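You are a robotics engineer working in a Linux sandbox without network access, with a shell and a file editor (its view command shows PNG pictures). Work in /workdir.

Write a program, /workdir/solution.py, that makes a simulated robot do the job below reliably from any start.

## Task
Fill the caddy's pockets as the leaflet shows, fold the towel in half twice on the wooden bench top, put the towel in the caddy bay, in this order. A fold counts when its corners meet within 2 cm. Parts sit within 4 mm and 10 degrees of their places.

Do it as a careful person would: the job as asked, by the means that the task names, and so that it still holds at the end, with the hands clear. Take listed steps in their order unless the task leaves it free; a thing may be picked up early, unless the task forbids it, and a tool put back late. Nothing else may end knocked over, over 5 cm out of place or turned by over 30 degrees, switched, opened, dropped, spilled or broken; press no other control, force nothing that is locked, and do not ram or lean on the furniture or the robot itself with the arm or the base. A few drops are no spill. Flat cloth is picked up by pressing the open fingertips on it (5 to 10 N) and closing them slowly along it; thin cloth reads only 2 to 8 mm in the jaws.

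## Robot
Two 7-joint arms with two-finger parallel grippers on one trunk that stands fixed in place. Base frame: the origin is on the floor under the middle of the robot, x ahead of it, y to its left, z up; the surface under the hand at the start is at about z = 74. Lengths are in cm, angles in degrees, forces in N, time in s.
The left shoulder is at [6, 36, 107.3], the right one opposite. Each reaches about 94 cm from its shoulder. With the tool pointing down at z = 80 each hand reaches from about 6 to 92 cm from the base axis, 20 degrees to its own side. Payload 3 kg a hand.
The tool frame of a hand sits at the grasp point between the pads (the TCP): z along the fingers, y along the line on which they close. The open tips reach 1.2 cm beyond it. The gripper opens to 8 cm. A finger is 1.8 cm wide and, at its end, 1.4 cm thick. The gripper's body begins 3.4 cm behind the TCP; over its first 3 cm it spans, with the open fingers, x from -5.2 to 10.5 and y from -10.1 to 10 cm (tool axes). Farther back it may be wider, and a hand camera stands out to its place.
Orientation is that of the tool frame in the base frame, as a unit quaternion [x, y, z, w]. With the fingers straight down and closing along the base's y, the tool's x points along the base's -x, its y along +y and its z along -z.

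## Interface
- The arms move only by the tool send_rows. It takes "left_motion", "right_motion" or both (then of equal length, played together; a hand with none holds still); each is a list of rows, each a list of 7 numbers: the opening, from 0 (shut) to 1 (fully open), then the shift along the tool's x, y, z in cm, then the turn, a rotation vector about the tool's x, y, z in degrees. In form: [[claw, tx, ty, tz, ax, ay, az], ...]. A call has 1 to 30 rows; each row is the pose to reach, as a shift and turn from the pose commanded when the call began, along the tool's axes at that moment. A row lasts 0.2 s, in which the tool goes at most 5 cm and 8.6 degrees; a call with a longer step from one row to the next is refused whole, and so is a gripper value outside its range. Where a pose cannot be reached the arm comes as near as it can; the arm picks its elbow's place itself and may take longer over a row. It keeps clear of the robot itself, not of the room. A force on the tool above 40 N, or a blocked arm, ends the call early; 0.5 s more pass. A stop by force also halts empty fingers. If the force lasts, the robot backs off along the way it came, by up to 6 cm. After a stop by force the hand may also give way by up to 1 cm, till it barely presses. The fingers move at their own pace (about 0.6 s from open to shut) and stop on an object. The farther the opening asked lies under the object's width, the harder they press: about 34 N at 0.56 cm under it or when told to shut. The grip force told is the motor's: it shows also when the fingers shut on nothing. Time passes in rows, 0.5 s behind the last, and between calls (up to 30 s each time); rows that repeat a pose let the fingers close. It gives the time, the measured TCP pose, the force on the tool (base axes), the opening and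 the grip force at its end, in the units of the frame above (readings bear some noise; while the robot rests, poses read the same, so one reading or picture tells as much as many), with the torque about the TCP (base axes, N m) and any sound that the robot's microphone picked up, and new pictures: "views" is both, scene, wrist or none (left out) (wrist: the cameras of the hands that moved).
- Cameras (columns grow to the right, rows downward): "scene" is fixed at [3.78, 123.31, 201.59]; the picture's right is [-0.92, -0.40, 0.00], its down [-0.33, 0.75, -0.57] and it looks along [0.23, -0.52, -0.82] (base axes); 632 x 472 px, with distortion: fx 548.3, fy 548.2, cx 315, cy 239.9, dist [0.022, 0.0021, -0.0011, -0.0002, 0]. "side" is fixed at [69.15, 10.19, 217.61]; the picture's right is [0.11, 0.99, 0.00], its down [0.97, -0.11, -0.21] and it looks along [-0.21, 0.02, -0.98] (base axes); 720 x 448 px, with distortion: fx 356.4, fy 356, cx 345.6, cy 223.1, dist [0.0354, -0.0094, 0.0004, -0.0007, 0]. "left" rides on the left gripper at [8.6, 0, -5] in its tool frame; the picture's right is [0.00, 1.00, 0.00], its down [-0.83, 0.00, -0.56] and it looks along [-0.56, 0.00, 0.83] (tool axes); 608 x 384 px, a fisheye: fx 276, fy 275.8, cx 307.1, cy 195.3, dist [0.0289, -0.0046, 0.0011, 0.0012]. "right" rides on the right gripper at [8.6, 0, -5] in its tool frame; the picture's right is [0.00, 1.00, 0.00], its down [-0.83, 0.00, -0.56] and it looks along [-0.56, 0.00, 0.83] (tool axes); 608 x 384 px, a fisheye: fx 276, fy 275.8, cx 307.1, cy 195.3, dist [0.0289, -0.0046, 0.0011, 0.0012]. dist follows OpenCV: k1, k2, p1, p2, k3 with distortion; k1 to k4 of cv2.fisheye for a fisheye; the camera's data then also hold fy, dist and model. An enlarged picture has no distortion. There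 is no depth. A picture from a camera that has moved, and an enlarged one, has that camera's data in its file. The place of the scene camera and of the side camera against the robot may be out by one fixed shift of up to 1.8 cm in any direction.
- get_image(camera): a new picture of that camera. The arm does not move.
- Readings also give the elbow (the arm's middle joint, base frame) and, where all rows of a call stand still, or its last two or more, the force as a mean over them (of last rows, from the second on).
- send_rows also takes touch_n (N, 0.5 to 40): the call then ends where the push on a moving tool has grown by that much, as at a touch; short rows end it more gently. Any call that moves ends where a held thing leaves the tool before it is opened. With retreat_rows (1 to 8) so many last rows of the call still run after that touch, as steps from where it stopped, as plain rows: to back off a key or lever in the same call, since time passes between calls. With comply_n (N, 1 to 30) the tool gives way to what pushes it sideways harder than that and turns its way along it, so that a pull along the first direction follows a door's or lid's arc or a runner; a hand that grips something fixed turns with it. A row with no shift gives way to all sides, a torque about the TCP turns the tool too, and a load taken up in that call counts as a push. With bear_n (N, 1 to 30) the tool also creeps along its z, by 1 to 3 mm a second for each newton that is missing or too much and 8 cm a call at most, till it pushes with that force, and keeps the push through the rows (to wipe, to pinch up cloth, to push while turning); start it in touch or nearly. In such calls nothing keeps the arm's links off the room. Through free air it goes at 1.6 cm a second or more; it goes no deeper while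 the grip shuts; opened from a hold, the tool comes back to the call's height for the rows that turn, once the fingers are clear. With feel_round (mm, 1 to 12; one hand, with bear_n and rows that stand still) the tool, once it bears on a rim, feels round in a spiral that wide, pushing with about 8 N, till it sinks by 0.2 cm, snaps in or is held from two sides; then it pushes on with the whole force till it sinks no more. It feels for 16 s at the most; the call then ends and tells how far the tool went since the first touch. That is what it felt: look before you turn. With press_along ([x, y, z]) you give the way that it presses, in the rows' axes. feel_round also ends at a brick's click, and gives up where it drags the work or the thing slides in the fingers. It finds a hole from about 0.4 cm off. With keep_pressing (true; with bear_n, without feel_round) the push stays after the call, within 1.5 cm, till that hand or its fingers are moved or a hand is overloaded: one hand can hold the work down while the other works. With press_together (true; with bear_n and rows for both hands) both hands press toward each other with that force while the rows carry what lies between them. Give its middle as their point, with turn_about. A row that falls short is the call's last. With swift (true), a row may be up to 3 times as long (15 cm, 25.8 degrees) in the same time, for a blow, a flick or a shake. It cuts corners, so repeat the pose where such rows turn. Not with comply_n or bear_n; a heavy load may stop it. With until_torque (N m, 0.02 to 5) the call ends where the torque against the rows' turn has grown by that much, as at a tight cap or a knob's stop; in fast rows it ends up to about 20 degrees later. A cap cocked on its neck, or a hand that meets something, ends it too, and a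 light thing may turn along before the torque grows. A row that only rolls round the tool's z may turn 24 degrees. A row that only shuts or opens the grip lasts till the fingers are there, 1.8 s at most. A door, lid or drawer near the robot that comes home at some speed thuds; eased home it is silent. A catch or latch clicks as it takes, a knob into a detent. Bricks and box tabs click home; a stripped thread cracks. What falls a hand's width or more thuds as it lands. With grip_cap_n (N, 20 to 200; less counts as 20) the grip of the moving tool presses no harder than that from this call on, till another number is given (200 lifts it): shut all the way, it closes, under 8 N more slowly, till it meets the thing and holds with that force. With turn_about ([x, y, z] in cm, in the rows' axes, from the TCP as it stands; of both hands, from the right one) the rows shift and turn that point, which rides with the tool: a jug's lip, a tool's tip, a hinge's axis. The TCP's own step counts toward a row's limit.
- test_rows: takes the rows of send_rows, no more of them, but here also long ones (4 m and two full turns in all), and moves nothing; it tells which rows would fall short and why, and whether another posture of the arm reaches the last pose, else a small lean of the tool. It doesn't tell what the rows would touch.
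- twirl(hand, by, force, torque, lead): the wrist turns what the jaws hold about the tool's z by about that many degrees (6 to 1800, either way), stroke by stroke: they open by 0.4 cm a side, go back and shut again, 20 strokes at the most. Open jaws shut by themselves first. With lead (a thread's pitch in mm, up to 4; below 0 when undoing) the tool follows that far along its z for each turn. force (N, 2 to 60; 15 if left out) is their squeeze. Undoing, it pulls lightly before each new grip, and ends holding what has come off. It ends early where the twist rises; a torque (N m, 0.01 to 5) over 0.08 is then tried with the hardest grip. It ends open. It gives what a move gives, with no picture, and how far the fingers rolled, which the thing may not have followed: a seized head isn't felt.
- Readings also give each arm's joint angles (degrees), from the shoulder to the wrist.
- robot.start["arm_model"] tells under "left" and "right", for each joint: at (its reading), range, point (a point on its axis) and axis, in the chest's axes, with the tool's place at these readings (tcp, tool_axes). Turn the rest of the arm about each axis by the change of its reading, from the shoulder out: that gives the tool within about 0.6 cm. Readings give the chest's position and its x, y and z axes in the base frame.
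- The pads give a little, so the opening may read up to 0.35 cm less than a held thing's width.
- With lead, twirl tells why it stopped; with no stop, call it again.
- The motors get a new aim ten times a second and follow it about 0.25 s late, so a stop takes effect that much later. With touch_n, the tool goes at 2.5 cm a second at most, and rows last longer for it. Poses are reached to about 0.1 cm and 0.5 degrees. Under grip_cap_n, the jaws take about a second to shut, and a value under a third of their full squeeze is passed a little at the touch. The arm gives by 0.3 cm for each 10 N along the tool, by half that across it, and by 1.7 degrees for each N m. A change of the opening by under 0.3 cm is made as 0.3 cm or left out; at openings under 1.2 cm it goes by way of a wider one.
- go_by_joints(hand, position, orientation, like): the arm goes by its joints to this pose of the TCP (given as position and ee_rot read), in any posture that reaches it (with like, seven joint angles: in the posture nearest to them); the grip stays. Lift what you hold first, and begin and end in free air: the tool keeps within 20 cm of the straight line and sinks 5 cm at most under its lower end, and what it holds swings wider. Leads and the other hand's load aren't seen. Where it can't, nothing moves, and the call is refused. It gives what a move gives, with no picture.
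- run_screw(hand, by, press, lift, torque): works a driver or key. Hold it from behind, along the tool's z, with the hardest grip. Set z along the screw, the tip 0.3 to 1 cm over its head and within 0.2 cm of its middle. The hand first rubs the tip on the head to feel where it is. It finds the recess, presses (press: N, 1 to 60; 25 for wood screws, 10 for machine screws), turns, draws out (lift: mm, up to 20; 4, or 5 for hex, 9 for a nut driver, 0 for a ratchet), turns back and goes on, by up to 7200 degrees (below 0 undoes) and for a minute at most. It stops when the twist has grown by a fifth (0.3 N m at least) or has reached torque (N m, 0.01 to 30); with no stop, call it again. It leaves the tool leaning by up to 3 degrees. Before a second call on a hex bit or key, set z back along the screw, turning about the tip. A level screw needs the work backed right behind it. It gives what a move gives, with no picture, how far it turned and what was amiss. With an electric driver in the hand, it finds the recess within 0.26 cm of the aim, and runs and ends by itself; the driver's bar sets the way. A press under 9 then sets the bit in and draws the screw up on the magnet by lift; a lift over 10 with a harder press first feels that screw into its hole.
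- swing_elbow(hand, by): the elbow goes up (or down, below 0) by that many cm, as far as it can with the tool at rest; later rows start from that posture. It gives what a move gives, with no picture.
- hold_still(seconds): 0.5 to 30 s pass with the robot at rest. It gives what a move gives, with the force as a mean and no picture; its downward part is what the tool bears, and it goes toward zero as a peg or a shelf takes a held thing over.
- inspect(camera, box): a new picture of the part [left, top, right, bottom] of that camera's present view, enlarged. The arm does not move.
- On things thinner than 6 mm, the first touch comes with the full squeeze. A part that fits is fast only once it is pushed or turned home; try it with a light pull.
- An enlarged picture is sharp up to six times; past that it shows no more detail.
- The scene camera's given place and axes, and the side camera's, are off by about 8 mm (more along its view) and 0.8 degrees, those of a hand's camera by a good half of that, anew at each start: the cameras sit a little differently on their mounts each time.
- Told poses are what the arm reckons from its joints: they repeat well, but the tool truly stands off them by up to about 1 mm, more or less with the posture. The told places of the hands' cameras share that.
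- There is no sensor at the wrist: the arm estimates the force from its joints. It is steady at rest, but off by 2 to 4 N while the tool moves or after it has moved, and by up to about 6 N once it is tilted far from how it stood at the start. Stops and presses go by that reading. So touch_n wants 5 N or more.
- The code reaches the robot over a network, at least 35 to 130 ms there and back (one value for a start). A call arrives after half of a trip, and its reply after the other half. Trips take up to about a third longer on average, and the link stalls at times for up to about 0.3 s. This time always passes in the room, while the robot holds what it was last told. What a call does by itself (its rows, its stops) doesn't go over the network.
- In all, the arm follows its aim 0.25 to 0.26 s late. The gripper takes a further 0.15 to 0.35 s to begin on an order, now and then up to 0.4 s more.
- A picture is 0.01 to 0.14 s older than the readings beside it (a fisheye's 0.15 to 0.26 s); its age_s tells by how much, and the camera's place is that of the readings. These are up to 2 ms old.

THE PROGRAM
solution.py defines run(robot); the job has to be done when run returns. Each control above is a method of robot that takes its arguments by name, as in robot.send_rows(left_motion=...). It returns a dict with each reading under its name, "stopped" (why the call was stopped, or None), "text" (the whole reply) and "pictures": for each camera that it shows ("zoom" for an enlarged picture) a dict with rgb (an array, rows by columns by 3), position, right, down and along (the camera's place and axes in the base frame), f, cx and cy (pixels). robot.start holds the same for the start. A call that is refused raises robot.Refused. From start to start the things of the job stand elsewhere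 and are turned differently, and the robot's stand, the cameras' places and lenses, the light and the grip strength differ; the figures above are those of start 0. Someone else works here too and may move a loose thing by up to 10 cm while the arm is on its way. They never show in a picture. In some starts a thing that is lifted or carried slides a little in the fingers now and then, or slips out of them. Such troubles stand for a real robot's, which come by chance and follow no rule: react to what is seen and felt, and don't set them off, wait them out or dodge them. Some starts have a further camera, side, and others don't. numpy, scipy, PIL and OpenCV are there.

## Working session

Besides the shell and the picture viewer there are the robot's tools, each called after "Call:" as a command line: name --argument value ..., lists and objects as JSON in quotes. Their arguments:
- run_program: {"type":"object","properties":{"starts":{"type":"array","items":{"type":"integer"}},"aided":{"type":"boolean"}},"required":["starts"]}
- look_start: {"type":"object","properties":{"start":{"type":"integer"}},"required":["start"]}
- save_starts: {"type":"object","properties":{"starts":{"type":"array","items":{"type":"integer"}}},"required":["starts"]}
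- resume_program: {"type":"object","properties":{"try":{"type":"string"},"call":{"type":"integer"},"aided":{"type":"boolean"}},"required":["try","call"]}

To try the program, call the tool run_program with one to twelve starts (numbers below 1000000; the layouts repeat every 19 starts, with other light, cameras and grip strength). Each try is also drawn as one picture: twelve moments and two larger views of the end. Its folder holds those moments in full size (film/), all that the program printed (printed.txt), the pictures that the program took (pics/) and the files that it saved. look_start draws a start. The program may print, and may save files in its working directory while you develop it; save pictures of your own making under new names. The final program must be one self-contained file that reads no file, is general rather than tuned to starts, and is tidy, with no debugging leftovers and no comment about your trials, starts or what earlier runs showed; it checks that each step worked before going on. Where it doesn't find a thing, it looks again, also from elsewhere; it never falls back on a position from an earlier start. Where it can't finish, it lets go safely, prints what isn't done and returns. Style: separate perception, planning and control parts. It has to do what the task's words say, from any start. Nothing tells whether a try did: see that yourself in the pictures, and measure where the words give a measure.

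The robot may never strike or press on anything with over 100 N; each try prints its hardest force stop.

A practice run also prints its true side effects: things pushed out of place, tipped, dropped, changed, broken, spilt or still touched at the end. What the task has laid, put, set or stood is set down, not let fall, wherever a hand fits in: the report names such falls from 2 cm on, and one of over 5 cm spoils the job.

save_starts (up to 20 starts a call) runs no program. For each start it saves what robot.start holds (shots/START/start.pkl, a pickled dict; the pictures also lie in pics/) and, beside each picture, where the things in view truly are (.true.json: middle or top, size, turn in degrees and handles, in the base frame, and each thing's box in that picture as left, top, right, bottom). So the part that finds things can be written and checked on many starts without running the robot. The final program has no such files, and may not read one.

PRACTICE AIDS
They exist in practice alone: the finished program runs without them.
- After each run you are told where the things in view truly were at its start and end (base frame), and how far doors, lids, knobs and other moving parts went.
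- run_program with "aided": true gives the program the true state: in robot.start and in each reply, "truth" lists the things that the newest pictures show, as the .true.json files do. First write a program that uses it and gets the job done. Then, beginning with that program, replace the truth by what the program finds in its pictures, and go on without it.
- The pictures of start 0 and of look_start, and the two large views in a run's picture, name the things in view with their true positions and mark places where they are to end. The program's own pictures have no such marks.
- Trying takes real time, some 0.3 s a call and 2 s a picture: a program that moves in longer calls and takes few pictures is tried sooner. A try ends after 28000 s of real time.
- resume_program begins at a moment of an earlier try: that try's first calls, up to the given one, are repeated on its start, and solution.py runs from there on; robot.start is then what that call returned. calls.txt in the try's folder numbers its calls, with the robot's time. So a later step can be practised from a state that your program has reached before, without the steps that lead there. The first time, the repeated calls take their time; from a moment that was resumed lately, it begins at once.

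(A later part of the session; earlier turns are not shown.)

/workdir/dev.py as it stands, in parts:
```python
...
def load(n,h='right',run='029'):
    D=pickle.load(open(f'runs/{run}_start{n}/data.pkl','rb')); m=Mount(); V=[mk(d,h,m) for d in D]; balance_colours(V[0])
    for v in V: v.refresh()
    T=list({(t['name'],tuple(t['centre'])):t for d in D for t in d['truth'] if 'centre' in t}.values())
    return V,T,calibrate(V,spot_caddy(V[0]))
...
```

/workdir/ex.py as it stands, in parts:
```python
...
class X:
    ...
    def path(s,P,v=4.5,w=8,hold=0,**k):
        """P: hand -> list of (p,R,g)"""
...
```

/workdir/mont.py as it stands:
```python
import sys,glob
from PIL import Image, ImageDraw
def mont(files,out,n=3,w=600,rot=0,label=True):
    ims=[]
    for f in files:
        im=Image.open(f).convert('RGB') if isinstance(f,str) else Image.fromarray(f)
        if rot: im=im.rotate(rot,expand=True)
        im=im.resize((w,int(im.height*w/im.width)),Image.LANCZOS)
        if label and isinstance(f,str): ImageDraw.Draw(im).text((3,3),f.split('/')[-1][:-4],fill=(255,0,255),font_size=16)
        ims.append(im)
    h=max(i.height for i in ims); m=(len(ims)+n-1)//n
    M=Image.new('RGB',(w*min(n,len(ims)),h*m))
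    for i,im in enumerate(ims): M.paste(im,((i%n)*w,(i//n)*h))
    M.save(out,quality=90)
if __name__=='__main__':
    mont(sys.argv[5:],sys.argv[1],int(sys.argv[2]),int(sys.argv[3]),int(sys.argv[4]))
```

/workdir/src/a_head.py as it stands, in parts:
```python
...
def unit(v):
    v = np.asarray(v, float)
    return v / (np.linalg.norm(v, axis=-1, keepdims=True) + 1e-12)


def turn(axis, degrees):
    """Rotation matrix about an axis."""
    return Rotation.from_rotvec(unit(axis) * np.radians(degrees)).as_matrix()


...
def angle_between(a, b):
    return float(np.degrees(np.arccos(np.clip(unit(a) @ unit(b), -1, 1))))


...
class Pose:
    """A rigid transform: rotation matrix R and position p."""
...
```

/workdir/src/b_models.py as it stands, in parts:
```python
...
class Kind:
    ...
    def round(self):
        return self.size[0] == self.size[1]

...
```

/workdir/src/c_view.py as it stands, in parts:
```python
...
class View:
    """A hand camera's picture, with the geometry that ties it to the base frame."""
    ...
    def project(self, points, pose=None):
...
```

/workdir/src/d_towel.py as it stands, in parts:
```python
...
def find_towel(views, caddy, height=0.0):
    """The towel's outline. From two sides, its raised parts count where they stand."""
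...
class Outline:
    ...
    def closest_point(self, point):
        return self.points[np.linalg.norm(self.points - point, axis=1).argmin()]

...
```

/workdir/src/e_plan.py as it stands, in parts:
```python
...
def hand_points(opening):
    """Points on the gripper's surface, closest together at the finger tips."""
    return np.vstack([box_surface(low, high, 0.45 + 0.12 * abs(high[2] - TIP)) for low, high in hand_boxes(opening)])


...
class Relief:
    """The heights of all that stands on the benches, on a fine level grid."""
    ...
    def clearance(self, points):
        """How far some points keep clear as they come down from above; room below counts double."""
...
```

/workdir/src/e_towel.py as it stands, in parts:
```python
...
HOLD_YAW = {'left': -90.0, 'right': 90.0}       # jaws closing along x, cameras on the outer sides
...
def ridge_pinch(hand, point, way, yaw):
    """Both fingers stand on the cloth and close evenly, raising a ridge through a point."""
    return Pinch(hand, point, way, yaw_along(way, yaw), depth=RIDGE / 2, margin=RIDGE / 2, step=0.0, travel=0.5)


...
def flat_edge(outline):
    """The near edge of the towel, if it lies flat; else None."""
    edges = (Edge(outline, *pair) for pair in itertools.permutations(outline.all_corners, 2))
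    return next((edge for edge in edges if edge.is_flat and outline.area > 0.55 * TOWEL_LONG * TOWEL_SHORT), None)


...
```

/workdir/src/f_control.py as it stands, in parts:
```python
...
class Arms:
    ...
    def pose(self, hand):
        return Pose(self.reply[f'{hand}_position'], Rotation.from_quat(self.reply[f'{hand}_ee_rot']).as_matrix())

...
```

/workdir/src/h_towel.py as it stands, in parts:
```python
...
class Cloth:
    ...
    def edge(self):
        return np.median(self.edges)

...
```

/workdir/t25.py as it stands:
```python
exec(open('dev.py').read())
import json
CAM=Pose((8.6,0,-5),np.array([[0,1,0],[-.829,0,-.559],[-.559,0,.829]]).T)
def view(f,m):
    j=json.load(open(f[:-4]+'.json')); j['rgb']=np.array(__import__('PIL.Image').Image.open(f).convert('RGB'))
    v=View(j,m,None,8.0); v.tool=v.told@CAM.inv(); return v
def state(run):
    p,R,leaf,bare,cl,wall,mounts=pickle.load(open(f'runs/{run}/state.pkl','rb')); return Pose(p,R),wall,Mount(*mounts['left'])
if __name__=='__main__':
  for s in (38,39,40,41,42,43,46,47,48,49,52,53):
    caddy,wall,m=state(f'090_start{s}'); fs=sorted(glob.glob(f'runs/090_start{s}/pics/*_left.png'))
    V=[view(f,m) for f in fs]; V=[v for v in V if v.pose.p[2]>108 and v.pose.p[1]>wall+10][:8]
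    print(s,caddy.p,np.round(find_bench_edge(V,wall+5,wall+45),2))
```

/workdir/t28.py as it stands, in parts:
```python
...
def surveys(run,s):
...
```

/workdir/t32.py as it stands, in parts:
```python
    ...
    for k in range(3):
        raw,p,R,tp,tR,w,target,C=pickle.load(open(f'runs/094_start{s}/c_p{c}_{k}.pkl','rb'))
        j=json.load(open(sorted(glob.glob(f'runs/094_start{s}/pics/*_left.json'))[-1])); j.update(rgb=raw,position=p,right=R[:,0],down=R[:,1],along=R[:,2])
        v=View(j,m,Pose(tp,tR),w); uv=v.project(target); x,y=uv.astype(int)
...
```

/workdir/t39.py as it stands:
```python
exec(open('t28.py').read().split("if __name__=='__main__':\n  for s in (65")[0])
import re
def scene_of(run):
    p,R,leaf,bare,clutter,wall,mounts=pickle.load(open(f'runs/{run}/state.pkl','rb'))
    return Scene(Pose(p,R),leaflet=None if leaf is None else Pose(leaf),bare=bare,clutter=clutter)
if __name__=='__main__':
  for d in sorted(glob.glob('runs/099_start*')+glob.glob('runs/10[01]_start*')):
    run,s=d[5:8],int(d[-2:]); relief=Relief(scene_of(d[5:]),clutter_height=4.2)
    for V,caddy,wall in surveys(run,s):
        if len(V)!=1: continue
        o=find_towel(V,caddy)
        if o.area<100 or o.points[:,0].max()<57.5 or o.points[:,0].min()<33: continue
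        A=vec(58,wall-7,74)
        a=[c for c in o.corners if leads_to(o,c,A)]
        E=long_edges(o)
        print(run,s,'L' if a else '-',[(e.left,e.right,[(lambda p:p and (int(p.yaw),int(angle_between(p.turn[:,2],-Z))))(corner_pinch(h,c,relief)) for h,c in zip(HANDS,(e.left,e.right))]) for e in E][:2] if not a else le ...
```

```bash
cd /workdir && cat > t41.py <<'E'
exec(open('t39.py').read().split("if __name__=='__main__':\n  for d in")[0])
for run,s in (('101',85),('100',66),('099',66),('101',84),('101',77)):
    relief=Relief(scene_of(f'{run}_start{s}'),clutter_height=4.2)
    for V,caddy,wall in surveys(run,s):
        if len(V)!=2: continue
        o=find_towel(V,caddy)
        if o.area<800: continue
        e=flat_edge(o); print(run,s,round(wall,1),o.all_corners,bool(e))
        if e:
            inward=np.cross(e.along,Z)
            for hand,corner,way in (('left',e.left,-e.along),('right',e.right,e.along)):
                end=o.closest_point(corner.tip+13.6*inward)
                for inset in (1.6,2.4,3.2):
                    p=ridge_pinch(hand,end+inset*way,-inward,HOLD_YAW[hand])
                    print('   ',hand,p.edge[:2],p.turn is not None and (round(angle_between(p.turn[:,2],-Z)),round(relief.clearance(p.pose(lift=0.3)(hand_points(p.opening))),1)),end='')
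                print()
E
python t41.py 2>&1 | cut -c1-220; grep -n "def hand_points" -A22 src/*.py; grep -n "class Relief" -A45 src/e_plan.py
```

```text
101 85 33.2 [(28.1,41.2 a90 s6/26), (53.8,36.1 a86 s25/38), (61.2,73.7 a97 s38/26), (34.9,79.8 a94 s26/32)] True
    left [48.03 75.63] (0, np.float64(1.1))    left [47.89 74.84] (0, np.float64(1.1))    left [47.75 74.05] (0, np.float64(1.1))
    right [41.85 40.37] (20, 0.0)    right [41.99 41.15] False    right [42.13 41.94] False
101 85 33.2 [(30.3,40.1 a94 s37/26), (57.0,36.7 a82 s2/37), (62.5,73.3 a101 s37/26), (36.8,78.3 a103 s26/22)] True
    left [50.01 74.42] (0, np.float64(1.1))    left [49.87 73.63] (0, np.float64(1.1))    left [49.74 72.85] (0, np.float64(1.1))
    right [43.88 39.38] (20, np.float64(0.2))    right [44.02 40.17] False    right [44.15 40.95] False
101 85 33.2 [(35.9,38.2 a91 s38/21), (57.7,37.3 a79 s21/38), (59.9,75.7 a84 s38/23), (36.6,77.3 a92 s23/38)] True
    left [49.76 74.74] (0, np.float64(1.1))    left [49.75 73.94] (0, np.float64(1.1))    left [49.73 73.14] (0, np.float64(1.1))
    right [49.42 40.  ] False    right [49.44 40.8 ] False    right [49.45 41.6 ] False
101 85 33.2 [(29.4,38.9 a87 s38/22), (51.4,36.6 a106 s22/11), (58.3,75.6 a78 s37/24), (34.4,77.6 a96 s24/38)] True
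    left [47.65 74.61] (0, np.float64(1.1))    left [47.55 73.82] (0, np.float64(1.1))    left [47.45 73.03] (0, np.float64(1.1))
    right [43.05 39.19] (18, 0.5)    right [43.15 39.98] (21, 0.0)    right [43.25 40.77] False
101 85 33.2 [(29.3,39.0 a87 s38/23), (51.6,36.9 a105 s22/11), (58.0,75.5 a85 s38/23), (34.5,77.4 a99 s23/38)] True
    left [48.02 74.54] (0, np.float64(1.1))    left [47.92 73.75] (0, np.float64(1.1))    left [47.81 72.95] (0, np.float64(1.1))
    right [43.   39.38] (19, np.float64(0.4))    right [43.11 40.18] (22, 0.0)    right [43.22 40.97] False
100 66 33.2 [(29.1,39.3 a89 s39/17), (55.4,35.4 a78 s7/7), (61.0,73.9 a86 s38/26), (34.6,78.1 a94 s26/39)] True
    left [47.68 74.25] (0, np.float64(1.1))    left [47.57 73.46] (0, np.float64(1.1))    left [47.45 72.67] (0, np.float64(1.1))
    right [42.69 39.38] (18, 0.5)    right [42.81 40.18] (21, 0.0)    right [42.92 40.97] False
100 66 33.2 [(54.1,37.5 a96 s22/20), (59.5,75.4 a84 s7/23), (36.4,78.7 a94 s23/39), (32.0,39.5 a88 s39/22)] True
    left [49.64 75.47] (0, 0.8)    left [49.55 74.67] (0, np.float64(1.1))    left [49.46 73.88] (0, np.float64(1.1))
    right [45.7  39.98] False    right [45.79 40.78] False    right [45.87 41.57] False
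100 66 33.2 [(32.3,39.5 a90 s39/22), (54.0,37.4 a95 s21/19), (59.7,75.5 a81 s8/23), (36.3,78.7 a93 s23/39)] True
    left [49.49 75.45] (0, 0.8)    left [49.41 74.66] (0, np.float64(1.1))    left [49.33 73.86] (0, np.float64(1.1))
    right [46.  39.8] False    right [46.08 40.6 ] False    right [46.16 41.39] False
100 66 33.2 [(31.4,37.8 a90 s38/27), (58.1,36.2 a89 s26/39), (61.1,74.4 a96 s38/26), (34.2,76.3 a96 s27/38)] True
    left [47.6 74.2] (0, np.float64(1.1))    left [47.54 73.41] (0, np.float64(1.1))    left [47.48 72.61] (0, np.float64(1.1))
    right [45.03 38.8 ] (21, 0.2)    right [45.09 39.59] False    right [45.15 40.39] False
099 66 33.2 [(55.7,34.4 a76 s26/38), (61.4,71.8 a90 s38/26), (35.2,77.4 a88 s26/39), (29.2,38.5 a87 s39/27)] True
    left [48.16 73.28] (0, np.float64(1.1))    left [48.04 72.49] (0, np.float64(1.1))    left [47.92 71.7 ] (0, np.float64(1.1))
    right [43.1 38.7] (16, np.float64(0.7))    right [43.22 39.49] (19, 0.2)    right [43.34 40.28] False
101 84 13.4 [(39.4,15.2 a93 s39/18), (60.8,16.3 a61 s3/36), (60.6,54.3 a82 s35/24), (36.2,54.6 a91 s24/40)] True
    left [49.81 53.21] (0, np.float64(1.1))    left [49.88 52.41] (0, np.float64(1.1))    left [49.94 51.61] (0, np.float64(1.1))
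    right [52.86 18.19] (0, np.float64(1.1))    right [52.79 18.99] (0, np.float64(1.1))    right [52.73 19.79] (0, np.float64(1.1))
101 84 13.4 [(37.2,15.3 a90 s38/19), (62.7,17.0 a92 s6/38), (60.9,54.6 a89 s38/6), (33.7,54.7 a93 s6/38)] False
101 84 13.4 [(34.7,16.5 a91 s39/27), (61.6,16.2 a90 s27/38), (62.4,54.6 a98 s38/26), (35.3,56.0 a92 s25/39)] True
    left [48.93 54.2 ] (0, np.float64(1.1))    left [48.91 53.4 ] (0, np.float64(1.1))    left [48.9 52.6] (0, np.float64(1.1))
    right [48.27 18.  ] (0, np.float64(1.1))    right [48.28 18.8 ] (0, np.float64(1.1))    right [48.29 19.6 ] (0, np.float64(1.1))
101 84 13.4 [(34.6,16.8 a93 s39/27), (61.5,16.6 a86 s27/38), (62.9,55.1 a85 s38/27), (35.2,56.2 a90 s26/39)] True
    left [48.71 54.4 ] (0, np.float64(1.1))    left [48.7 53.6] (0, np.float64(1.1))    left [48.68 52.8 ] (0, np.float64(1.1))
    right [48.2 18.4] (0, np.float64(1.1))    right [48.21 19.2 ] (0, np.float64(1.1))    right [48.22 20.  ] (0, np.float64(1.1))
101 77 24.3 [(34.9,26.7 a90 s38/28), (63.0,26.8 a73 s27/4), (62.1,65.3 a87 s34/26), (35.2,65.9 a105 s26/18)] False
101 77 24.3 [(35.0,27.7 a91 s40/24), (59.2,27.1 a83 s24/39), (60.7,66.5 a84 s39/24), (36.3,67.4 a90 s23/40)] True
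    left [49.93 65.4 ] (0, np.float64(1.1))    left [49.91 64.6 ] (0, np.float64(1.1))    left [49.88 63.8 ] (0, np.float64(1.1))
    right [48.57 29.2 ] (0, np.float64(1.1))    right [48.59 30.  ] (0, np.float64(1.1))    right [48.62 30.8 ] (2, np.float64(1.0))
101 77 24.3 [(34.9,28.2 a88 s39/23), (58.4,27.6 a83 s23/39), (60.6,66.6 a80 s39/24), (36.0,67.5 a86 s24/39)] True
    left [49.5 65.4] (0, np.float64(1.1))    left [49.48 64.6 ] (0, np.float64(1.1))    left [49.45 63.8 ] (0, np.float64(1.1))
    right [48.48 29.6 ] (0, np.float64(1.1))    right [48.5 30.4] (0, np.float64(1.1))    right [48.52 31.2 ] (3, np.float64(1.0))
src/e_plan.py:63:def hand_points(opening):
src/e_plan.py-64-    """Points on the gripper's surface, closest together at the finger tips."""
src/e_plan.py-65-    return np.vstack([box_surface(low, high, 0.45 + 0.12 * abs(high[2] - TIP)) for low, high in hand_boxes(opening)])
src/e_plan.py-66-
src/e_plan.py-67-
src/e_plan.py-68-@functools.lru_cache(maxsize=None)
src/e_plan.py-69-def part_points(kind):
src/e_plan.py-70-    return np.vstack([box_surface(s.corners.min(0), s.corners.max(0), 0.6) for s in kind.solids if s.facing is None])
src/e_plan.py-71-
src/e_plan.py-72-
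src/e_plan.py-73-class Relief:
src/e_plan.py-74-    """The heights of all that stands on the benches, on a fine level grid."""
src/e_plan.py-75-    STEP = 0.125
src/e_plan.py-76-    MARGINS = (0.12, 0.25, 0.45, 0.8, 1.3)
src/e_plan.py-77-
src/e_plan.py-78-    def __init__(self, scene, without=(), clutter_height=7.0):
src/e_plan.py-79-        self.origin = GROUND[0, 0, :2]
src/e_plan.py-80-        fine = int(0.5 / self.STEP)
src/e_plan.py-81-        self.heights = np.float32(TABLE + clutter_height * scene.clutter).repeat(fine, 0).repeat(fine, 1)
src/e_plan.py-82-        solids = scene.fixtures() + [(s, scene.leaflet) for s in LEAFLET if scene.leaflet]
src/e_plan.py-83-        solids += [(s, p.pose) for p in scene.parts if p not in without for s in p.kind.solids if s.facing is None]
src/e_plan.py-84-        for solid, pose in solids:
src/e_plan.py-85-            self._add(pose(solid.corners))
73:class Relief:
74-    """The heights of all that stands on the benches, on a fine level grid."""
75-    STEP = 0.125
76-    MARGINS = (0.12, 0.25, 0.45, 0.8, 1.3)
77-
78-    def __init__(self, scene, without=(), clutter_height=7.0):
79-        self.origin = GROUND[0, 0, :2]
80-        fine = int(0.5 / self.STEP)
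81-        self.heights = np.float32(TABLE + clutter_height * scene.clutter).repeat(fine, 0).repeat(fine, 1)
82-        solids = scene.fixtures() + [(s, scene.leaflet) for s in LEAFLET if scene.leaflet]
83-        solids += [(s, p.pose) for p in scene.parts if p not in without for s in p.kind.solids if s.facing is None]
84-        for solid, pose in solids:
85-            self._add(pose(solid.corners))
86-        self.swollen = []
87-        for margin in self.MARGINS:
88-            size = 2 * int(round(margin / self.STEP)) + 1
89-            self.swollen.append(cv2.dilate(self.heights, cv2.getStructuringElement(cv2.MORPH_ELLIPSE, (size, size))))
90-
91-    def _cells(self, points):
92-        cells = ((points[..., :2] - self.origin) / self.STEP).round().astype(int)
93-        return np.clip(cells, 0, np.array(self.heights.shape) - 1)
94-
95-    def _add(self, corners):
96-        (i0, j0), (i1, j1) = self._cells(corners.min(0)), self._cells(corners.max(0)) + 1
97-        xy = np.stack(np.mgrid[i0:i1, j0:j1], -1) * self.STEP + self.origin
98-        sides, faces = ConvexHull(corners[:, :2]).equations, ConvexHull(corners).equations
99-        faces = np.unique(faces[faces[:, 2] > 0.05].round(4), axis=0)
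100-        top = (-(xy @ faces[:, :2].T + faces[:, 3]) / faces[:, 2]).min(-1)
101-        inside = (xy @ sides[:, :2].T + sides[:, 2] < 0.02).all(-1)
102-        self.heights[i0:i1, j0:j1] = np.maximum(self.heights[i0:i1, j0:j1], top * inside)
103-
104-    def clearance(self, points):
105-        """How far some points keep clear as they come down from above; room below counts double."""
106-        i, j = self._cells(points).T
107-        best = 0.0
108-        for margin, heights in zip(self.MARGINS, self.swollen):
109-            room = 2.0 * (points[:, 2] - heights[i, j]).min()
110-            best = max(best, min(room, margin))
111-            if room < margin:
112-                break
113-        return best
114-
115-    def lift_needed(self, points):
116-        """How far some points must rise to pass over everything with the widest margin."""
117-        i, j = self._cells(points).T
118-        return (self.swollen[-1][i, j] - points[:, 2]).max() + 1.0
```

```bash
cd /workdir; grep -n "class View" -A48 src/c_view.py; grep -n "def viewpoint" -A14 src/*.py; cat > t42.py <<'E'
exec(open('t25.py').read().split("if __name__")[0])
from mont import mont
def cview(f,m):
    raw,p,R,tp,tR,op,target,C,cp,cR=pickle.load(open(f,'rb'))
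    j=json.load(open(sorted(glob.glob(os.path.dirname(f)+'/pics/*_left.json'))[1]))
    j=json.load(open([g for g in sorted(glob.glob(os.path.dirname(f)+'/pics/*_left.json'))][-1]))
    j.update(rgb=raw,position=p,right=R[:,0],down=R[:,1],along=R[:,2])
    return View(j,m,Pose(tp,tR),op),target,C,Pose(cp,cR)
if __name__=='__main__':
  F=[]
  for f in sorted(glob.glob('runs/101_start*/c_bench?_0.pkl')):
    caddy,wall,m=state(f.split('/')[1])
    for g in [f,f.replace('_0.pkl','_1.pkl'),f.replace('_0.pkl','_2.pkl'),f.replace('bench','bay'),f.replace('bench','bay').replace('_0.pkl','_1.pkl')]:
        if not os.path.exists(g): F.append(np.zeros((200,280,3),np.uint8)); continue
        v,t,C,cad=cview(g,m); u=v.project(t).astype(int); im=np.clip(v.rgb,0,255).astype(np.uint8)
        im=cv2.resize(im[u[1]-50:u[1]+50,u[0]-70:u[0]+70],None,fx=2,fy=2,interpolation=cv2.INTER_CUBIC)
        if C is not None:
            for i,c in enumerate(C): cv2.circle(im,tuple(int(x) for x in (v.project(c)-u+(70,50))*2),2,(0,255,255),-1)
            cv2.putText(im,f'{g[14:16]} {g[19:-4]} z{np.sort(C[:,2]-74).round(1)}',(2,12),0,.4,(0,0,255),1)
        F.append(im)
  mont(F,'v/m.png',5,280,label=False)
E
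sed -i '1i import os' t42.py; python t42.py
```

```text
69:class View:
70-    """A hand camera's picture, with the geometry that ties it to the base frame."""
71-
72-    def __init__(self, picture, mount, tool, opening):
73-        self.raw, self.mount, self.tool, self.opening = picture['rgb'], mount, tool, opening
74-        u, _, vt = np.linalg.svd(np.array([picture['right'], picture['down'], picture['along']]).T)
75-        self.told = Pose(picture['position'], u @ vt)
76-        self.centre = vec(picture['cx'], picture['cy'])
77-        self.focal = vec(picture['f'], picture.get('fy', picture['f']))
78-        self.fisheye = picture['dist'] if picture.get('model') == 'fisheye' else None
79-        self.refresh()
80-
81-    def refresh(self):
82-        """Take over the mount's present calibration."""
83-        self.pose = self.told.nudged(self.mount.error)
84-        self.rgb = cv2.GaussianBlur((self.raw * self.mount.gain).astype(np.float32), (0, 0), 0.6)
85-        self.maps = {}
86-
87-    def _bend(self, angle):
88-        return angle * np.polyval([*self.fisheye[::-1], 1], angle * angle)
89-
90-    def project(self, points, pose=None):
91-        pose = pose or self.pose
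92-        local = (np.asarray(points, float) - pose.p) @ pose.R
93-        xy, z = local[..., :2], local[..., 2:]
94-        if self.fisheye is None:
95-            return self.centre + self.focal * xy / np.maximum(z, 1e-3)
96-        radius = np.sqrt((xy * xy).sum(-1, keepdims=True)) + 1e-9
97-        return self.centre + self.focal * xy / radius * self._bend(np.minimum(np.arctan2(radius, z), 1.5))
98-
99-    def rays(self, uv):
100-        xy = (np.asarray(uv, float) - self.centre) / self.focal
101-        if self.fisheye is None:
102-            return unit(np.concatenate([xy, np.ones_like(xy[..., :1])], -1)) @ self.pose.R.T
103-        radius = np.linalg.norm(xy, axis=-1, keepdims=True) + 1e-9
104-        angles = np.linspace(0, 1.5, 300)
105-        angle = np.interp(radius, self._bend(angles), angles)
106-        return np.concatenate([xy / radius * np.sin(angle), np.cos(angle)], -1) @ self.pose.R.T
107-
108-    def on_plane(self, uv, z):
109-        rays = self.rays(uv)
110-        return self.pose.p + rays * (z - self.pose.p[2]) / np.minimum(rays[..., 2:], -1e-3)
111-
112-    def pixels_per_cm(self, point):
113-        return self.focal[0] / np.linalg.norm(point - self.pose.p)
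114-
115-    def region(self, points):
116-        """A mask of the pixels within the convex outline of some points."""
117-        mask = np.zeros(self.raw.shape[:2], np.float32)
src/e_plan.py:49:def viewpoint(hand, target, yaw, slant, distance):
src/e_plan.py-50-    """The tool pose whose camera looks at a point along a heading, slanted so far from the vertical."""
src/e_plan.py-51-    middle = middle_yaw(hand, target)
src/e_plan.py-52-    R = tool_turn(middle + np.clip(wrap(yaw - middle), -140, 140), 34 - slant)
src/e_plan.py-53-    return Pose(target - R @ (distance * vec(-0.559, 0, 0.829) + vec(8.6, 0, -5)), R)
src/e_plan.py-54-
src/e_plan.py-55-
src/e_plan.py-56-def box_surface(low, high, spacing):
src/e_plan.py-57-    axes = [np.linspace(a, b, int(np.ceil((b - a) / spacing)) + 1) for a, b in zip(low, high)]
src/e_plan.py-58-    points = np.stack(np.meshgrid(*axes), -1).reshape(-1, 3)
src/e_plan.py-59-    return points[(np.isclose(points, low) | np.isclose(points, high)).any(1)]
src/e_plan.py-60-
src/e_plan.py-61-
src/e_plan.py-62-@functools.lru_cache(maxsize=64)
src/e_plan.py-63-def hand_points(opening):
```

View /workdir/v/m.png

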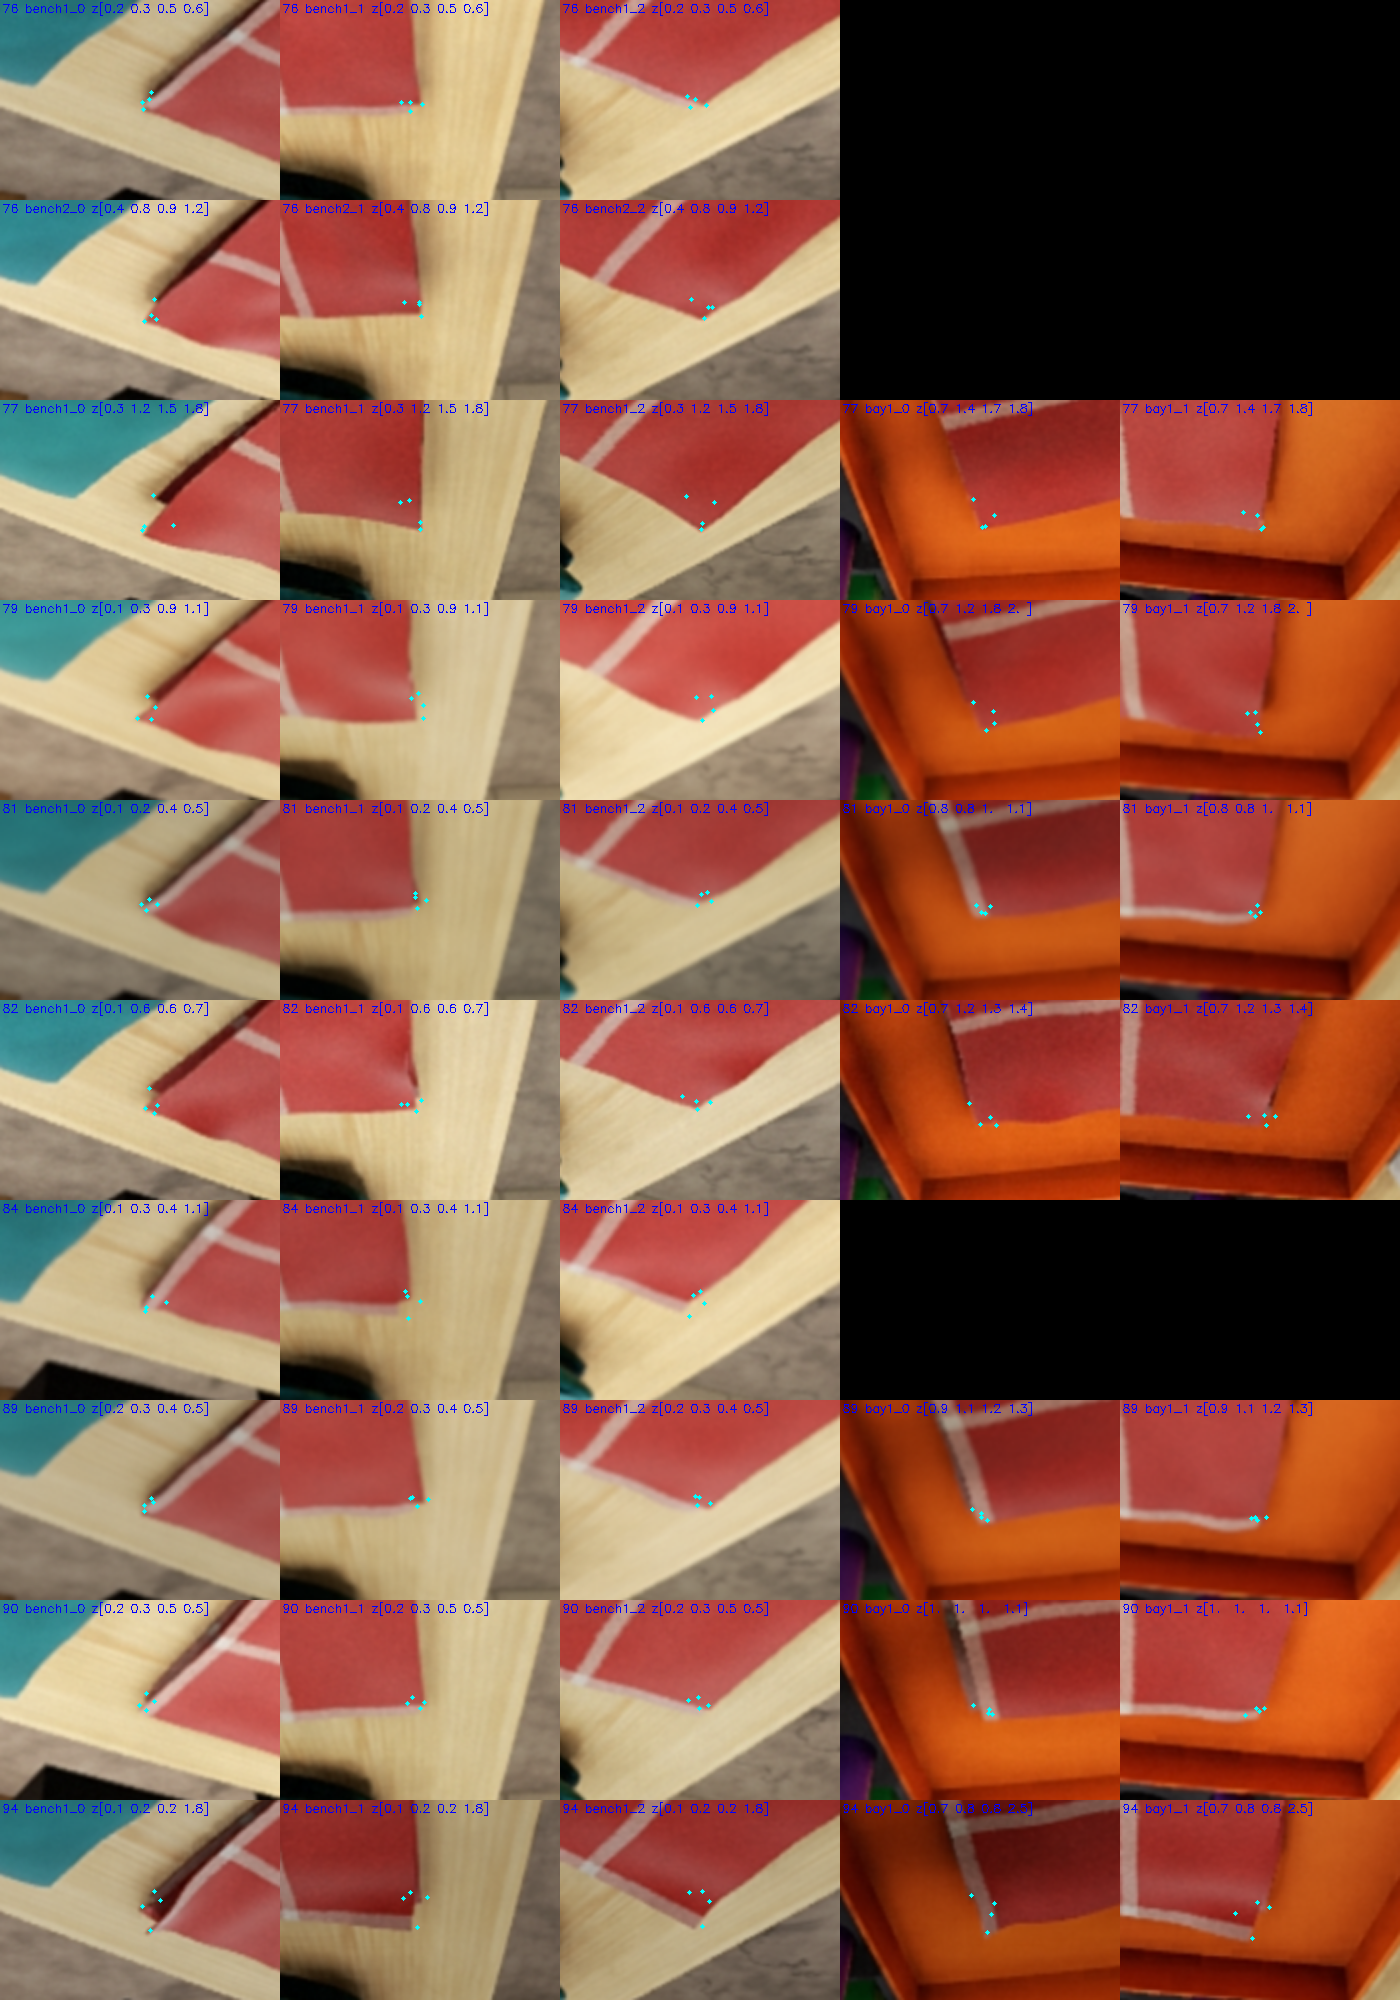

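```bash
cd /workdir && cat > t43.py <<'E'
exec(open('t42.py').read().split("if __name__=='__main__':\n  F=[]")[0])
for f in sorted(glob.glob('runs/101_start*/c_b*_0.pkl')):
    caddy,wall,m=state(f.split('/')[1]); out=[]
    for k in range(3):
        g=f.replace('_0.pkl',f'_{k}.pkl')
        if not os.path.exists(g): continue
        v,t,C,cad=cview(g,m); h=0.5 if 'bench' in g else 1.1
        o=find_towel([v],cad,h); sight=t-v.pose.p; way=unit(sight*(1,1,0)); slope=np.linalg.norm(sight[:2])/-sight[2]
        near=o.points[np.linalg.norm(o.points-t,axis=1)<5]
        over=((near-t)@way).max() if len(near) else np.nan
        out.append(round(h+0.15+over/slope,1))
    print(f[14:16],f[19:-6],np.array(out),'true z',np.sort(C[:,2]-74).round(1),'max',round(max(np.linalg.norm(a-b) for a in C for b in C),1),'flat',round(max(np.linalg.norm((a-b)[:2]) for a in C for b in C),1))
E
python t43.py
```

```text
76 bench1 [2.5 0.8 0.4] true z [0.2 0.3 0.5 0.6] max 1.1 flat 1.0
76 bench2 [3.  1.1 1. ] true z [0.4 0.8 0.9 1.2] max 1.1 flat 1.0
77 bay1 [1.6 1.7] true z [0.7 1.4 1.7 1.8] max 1.4 flat 1.0
77 bench1 [3.4 1.6 1.7] true z [0.3 1.2 1.5 1.8] max 1.8 flat 1.6
79 bay1 [1.6 2.1] true z [0.7 1.2 1.8 2. ] max 1.5 flat 0.9
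79 bench1 [3.1 1.2 1.2] true z [0.1 0.3 0.9 1.1] max 1.2 flat 0.9
81 bay1 [0.9 1.3] true z [0.8 0.8 1.  1.1] max 0.7 flat 0.7
81 bench1 [2.8 1.  0.3] true z [0.1 0.2 0.4 0.5] max 1.0 flat 0.9
82 bay1 [1.4 1.3] true z [0.7 1.2 1.3 1.4] max 1.7 flat 1.6
82 bench1 [2.6 0.6 0.5] true z [0.1 0.6 0.6 0.7] max 1.4 flat 1.3
84 bench1 [2.  0.9 0.5] true z [0.1 0.3 0.4 1.1] max 1.4 flat 1.1
89 bay1 [1.3 1.7] true z [0.9 1.1 1.2 1.3] max 0.9 flat 0.8
89 bench1 [2.7 0.8 0.6] true z [0.2 0.3 0.4 0.5] max 0.8 flat 0.8
90 bay1 [1.1 1.2] true z [1.  1.  1.  1.1] max 1.1 flat 1.1
90 bench1 [2.6 1.1 0.7] true z [0.2 0.3 0.5 0.5] max 1.0 flat 0.9
94 bay1 [2.  2.2] true z [0.7 0.8 0.8 2.5] max 1.9 flat 1.7
94 bench1 [3.2 1.7 1.5] true z [0.1 0.2 0.2 1.8] max 1.8 flat 1.1
```

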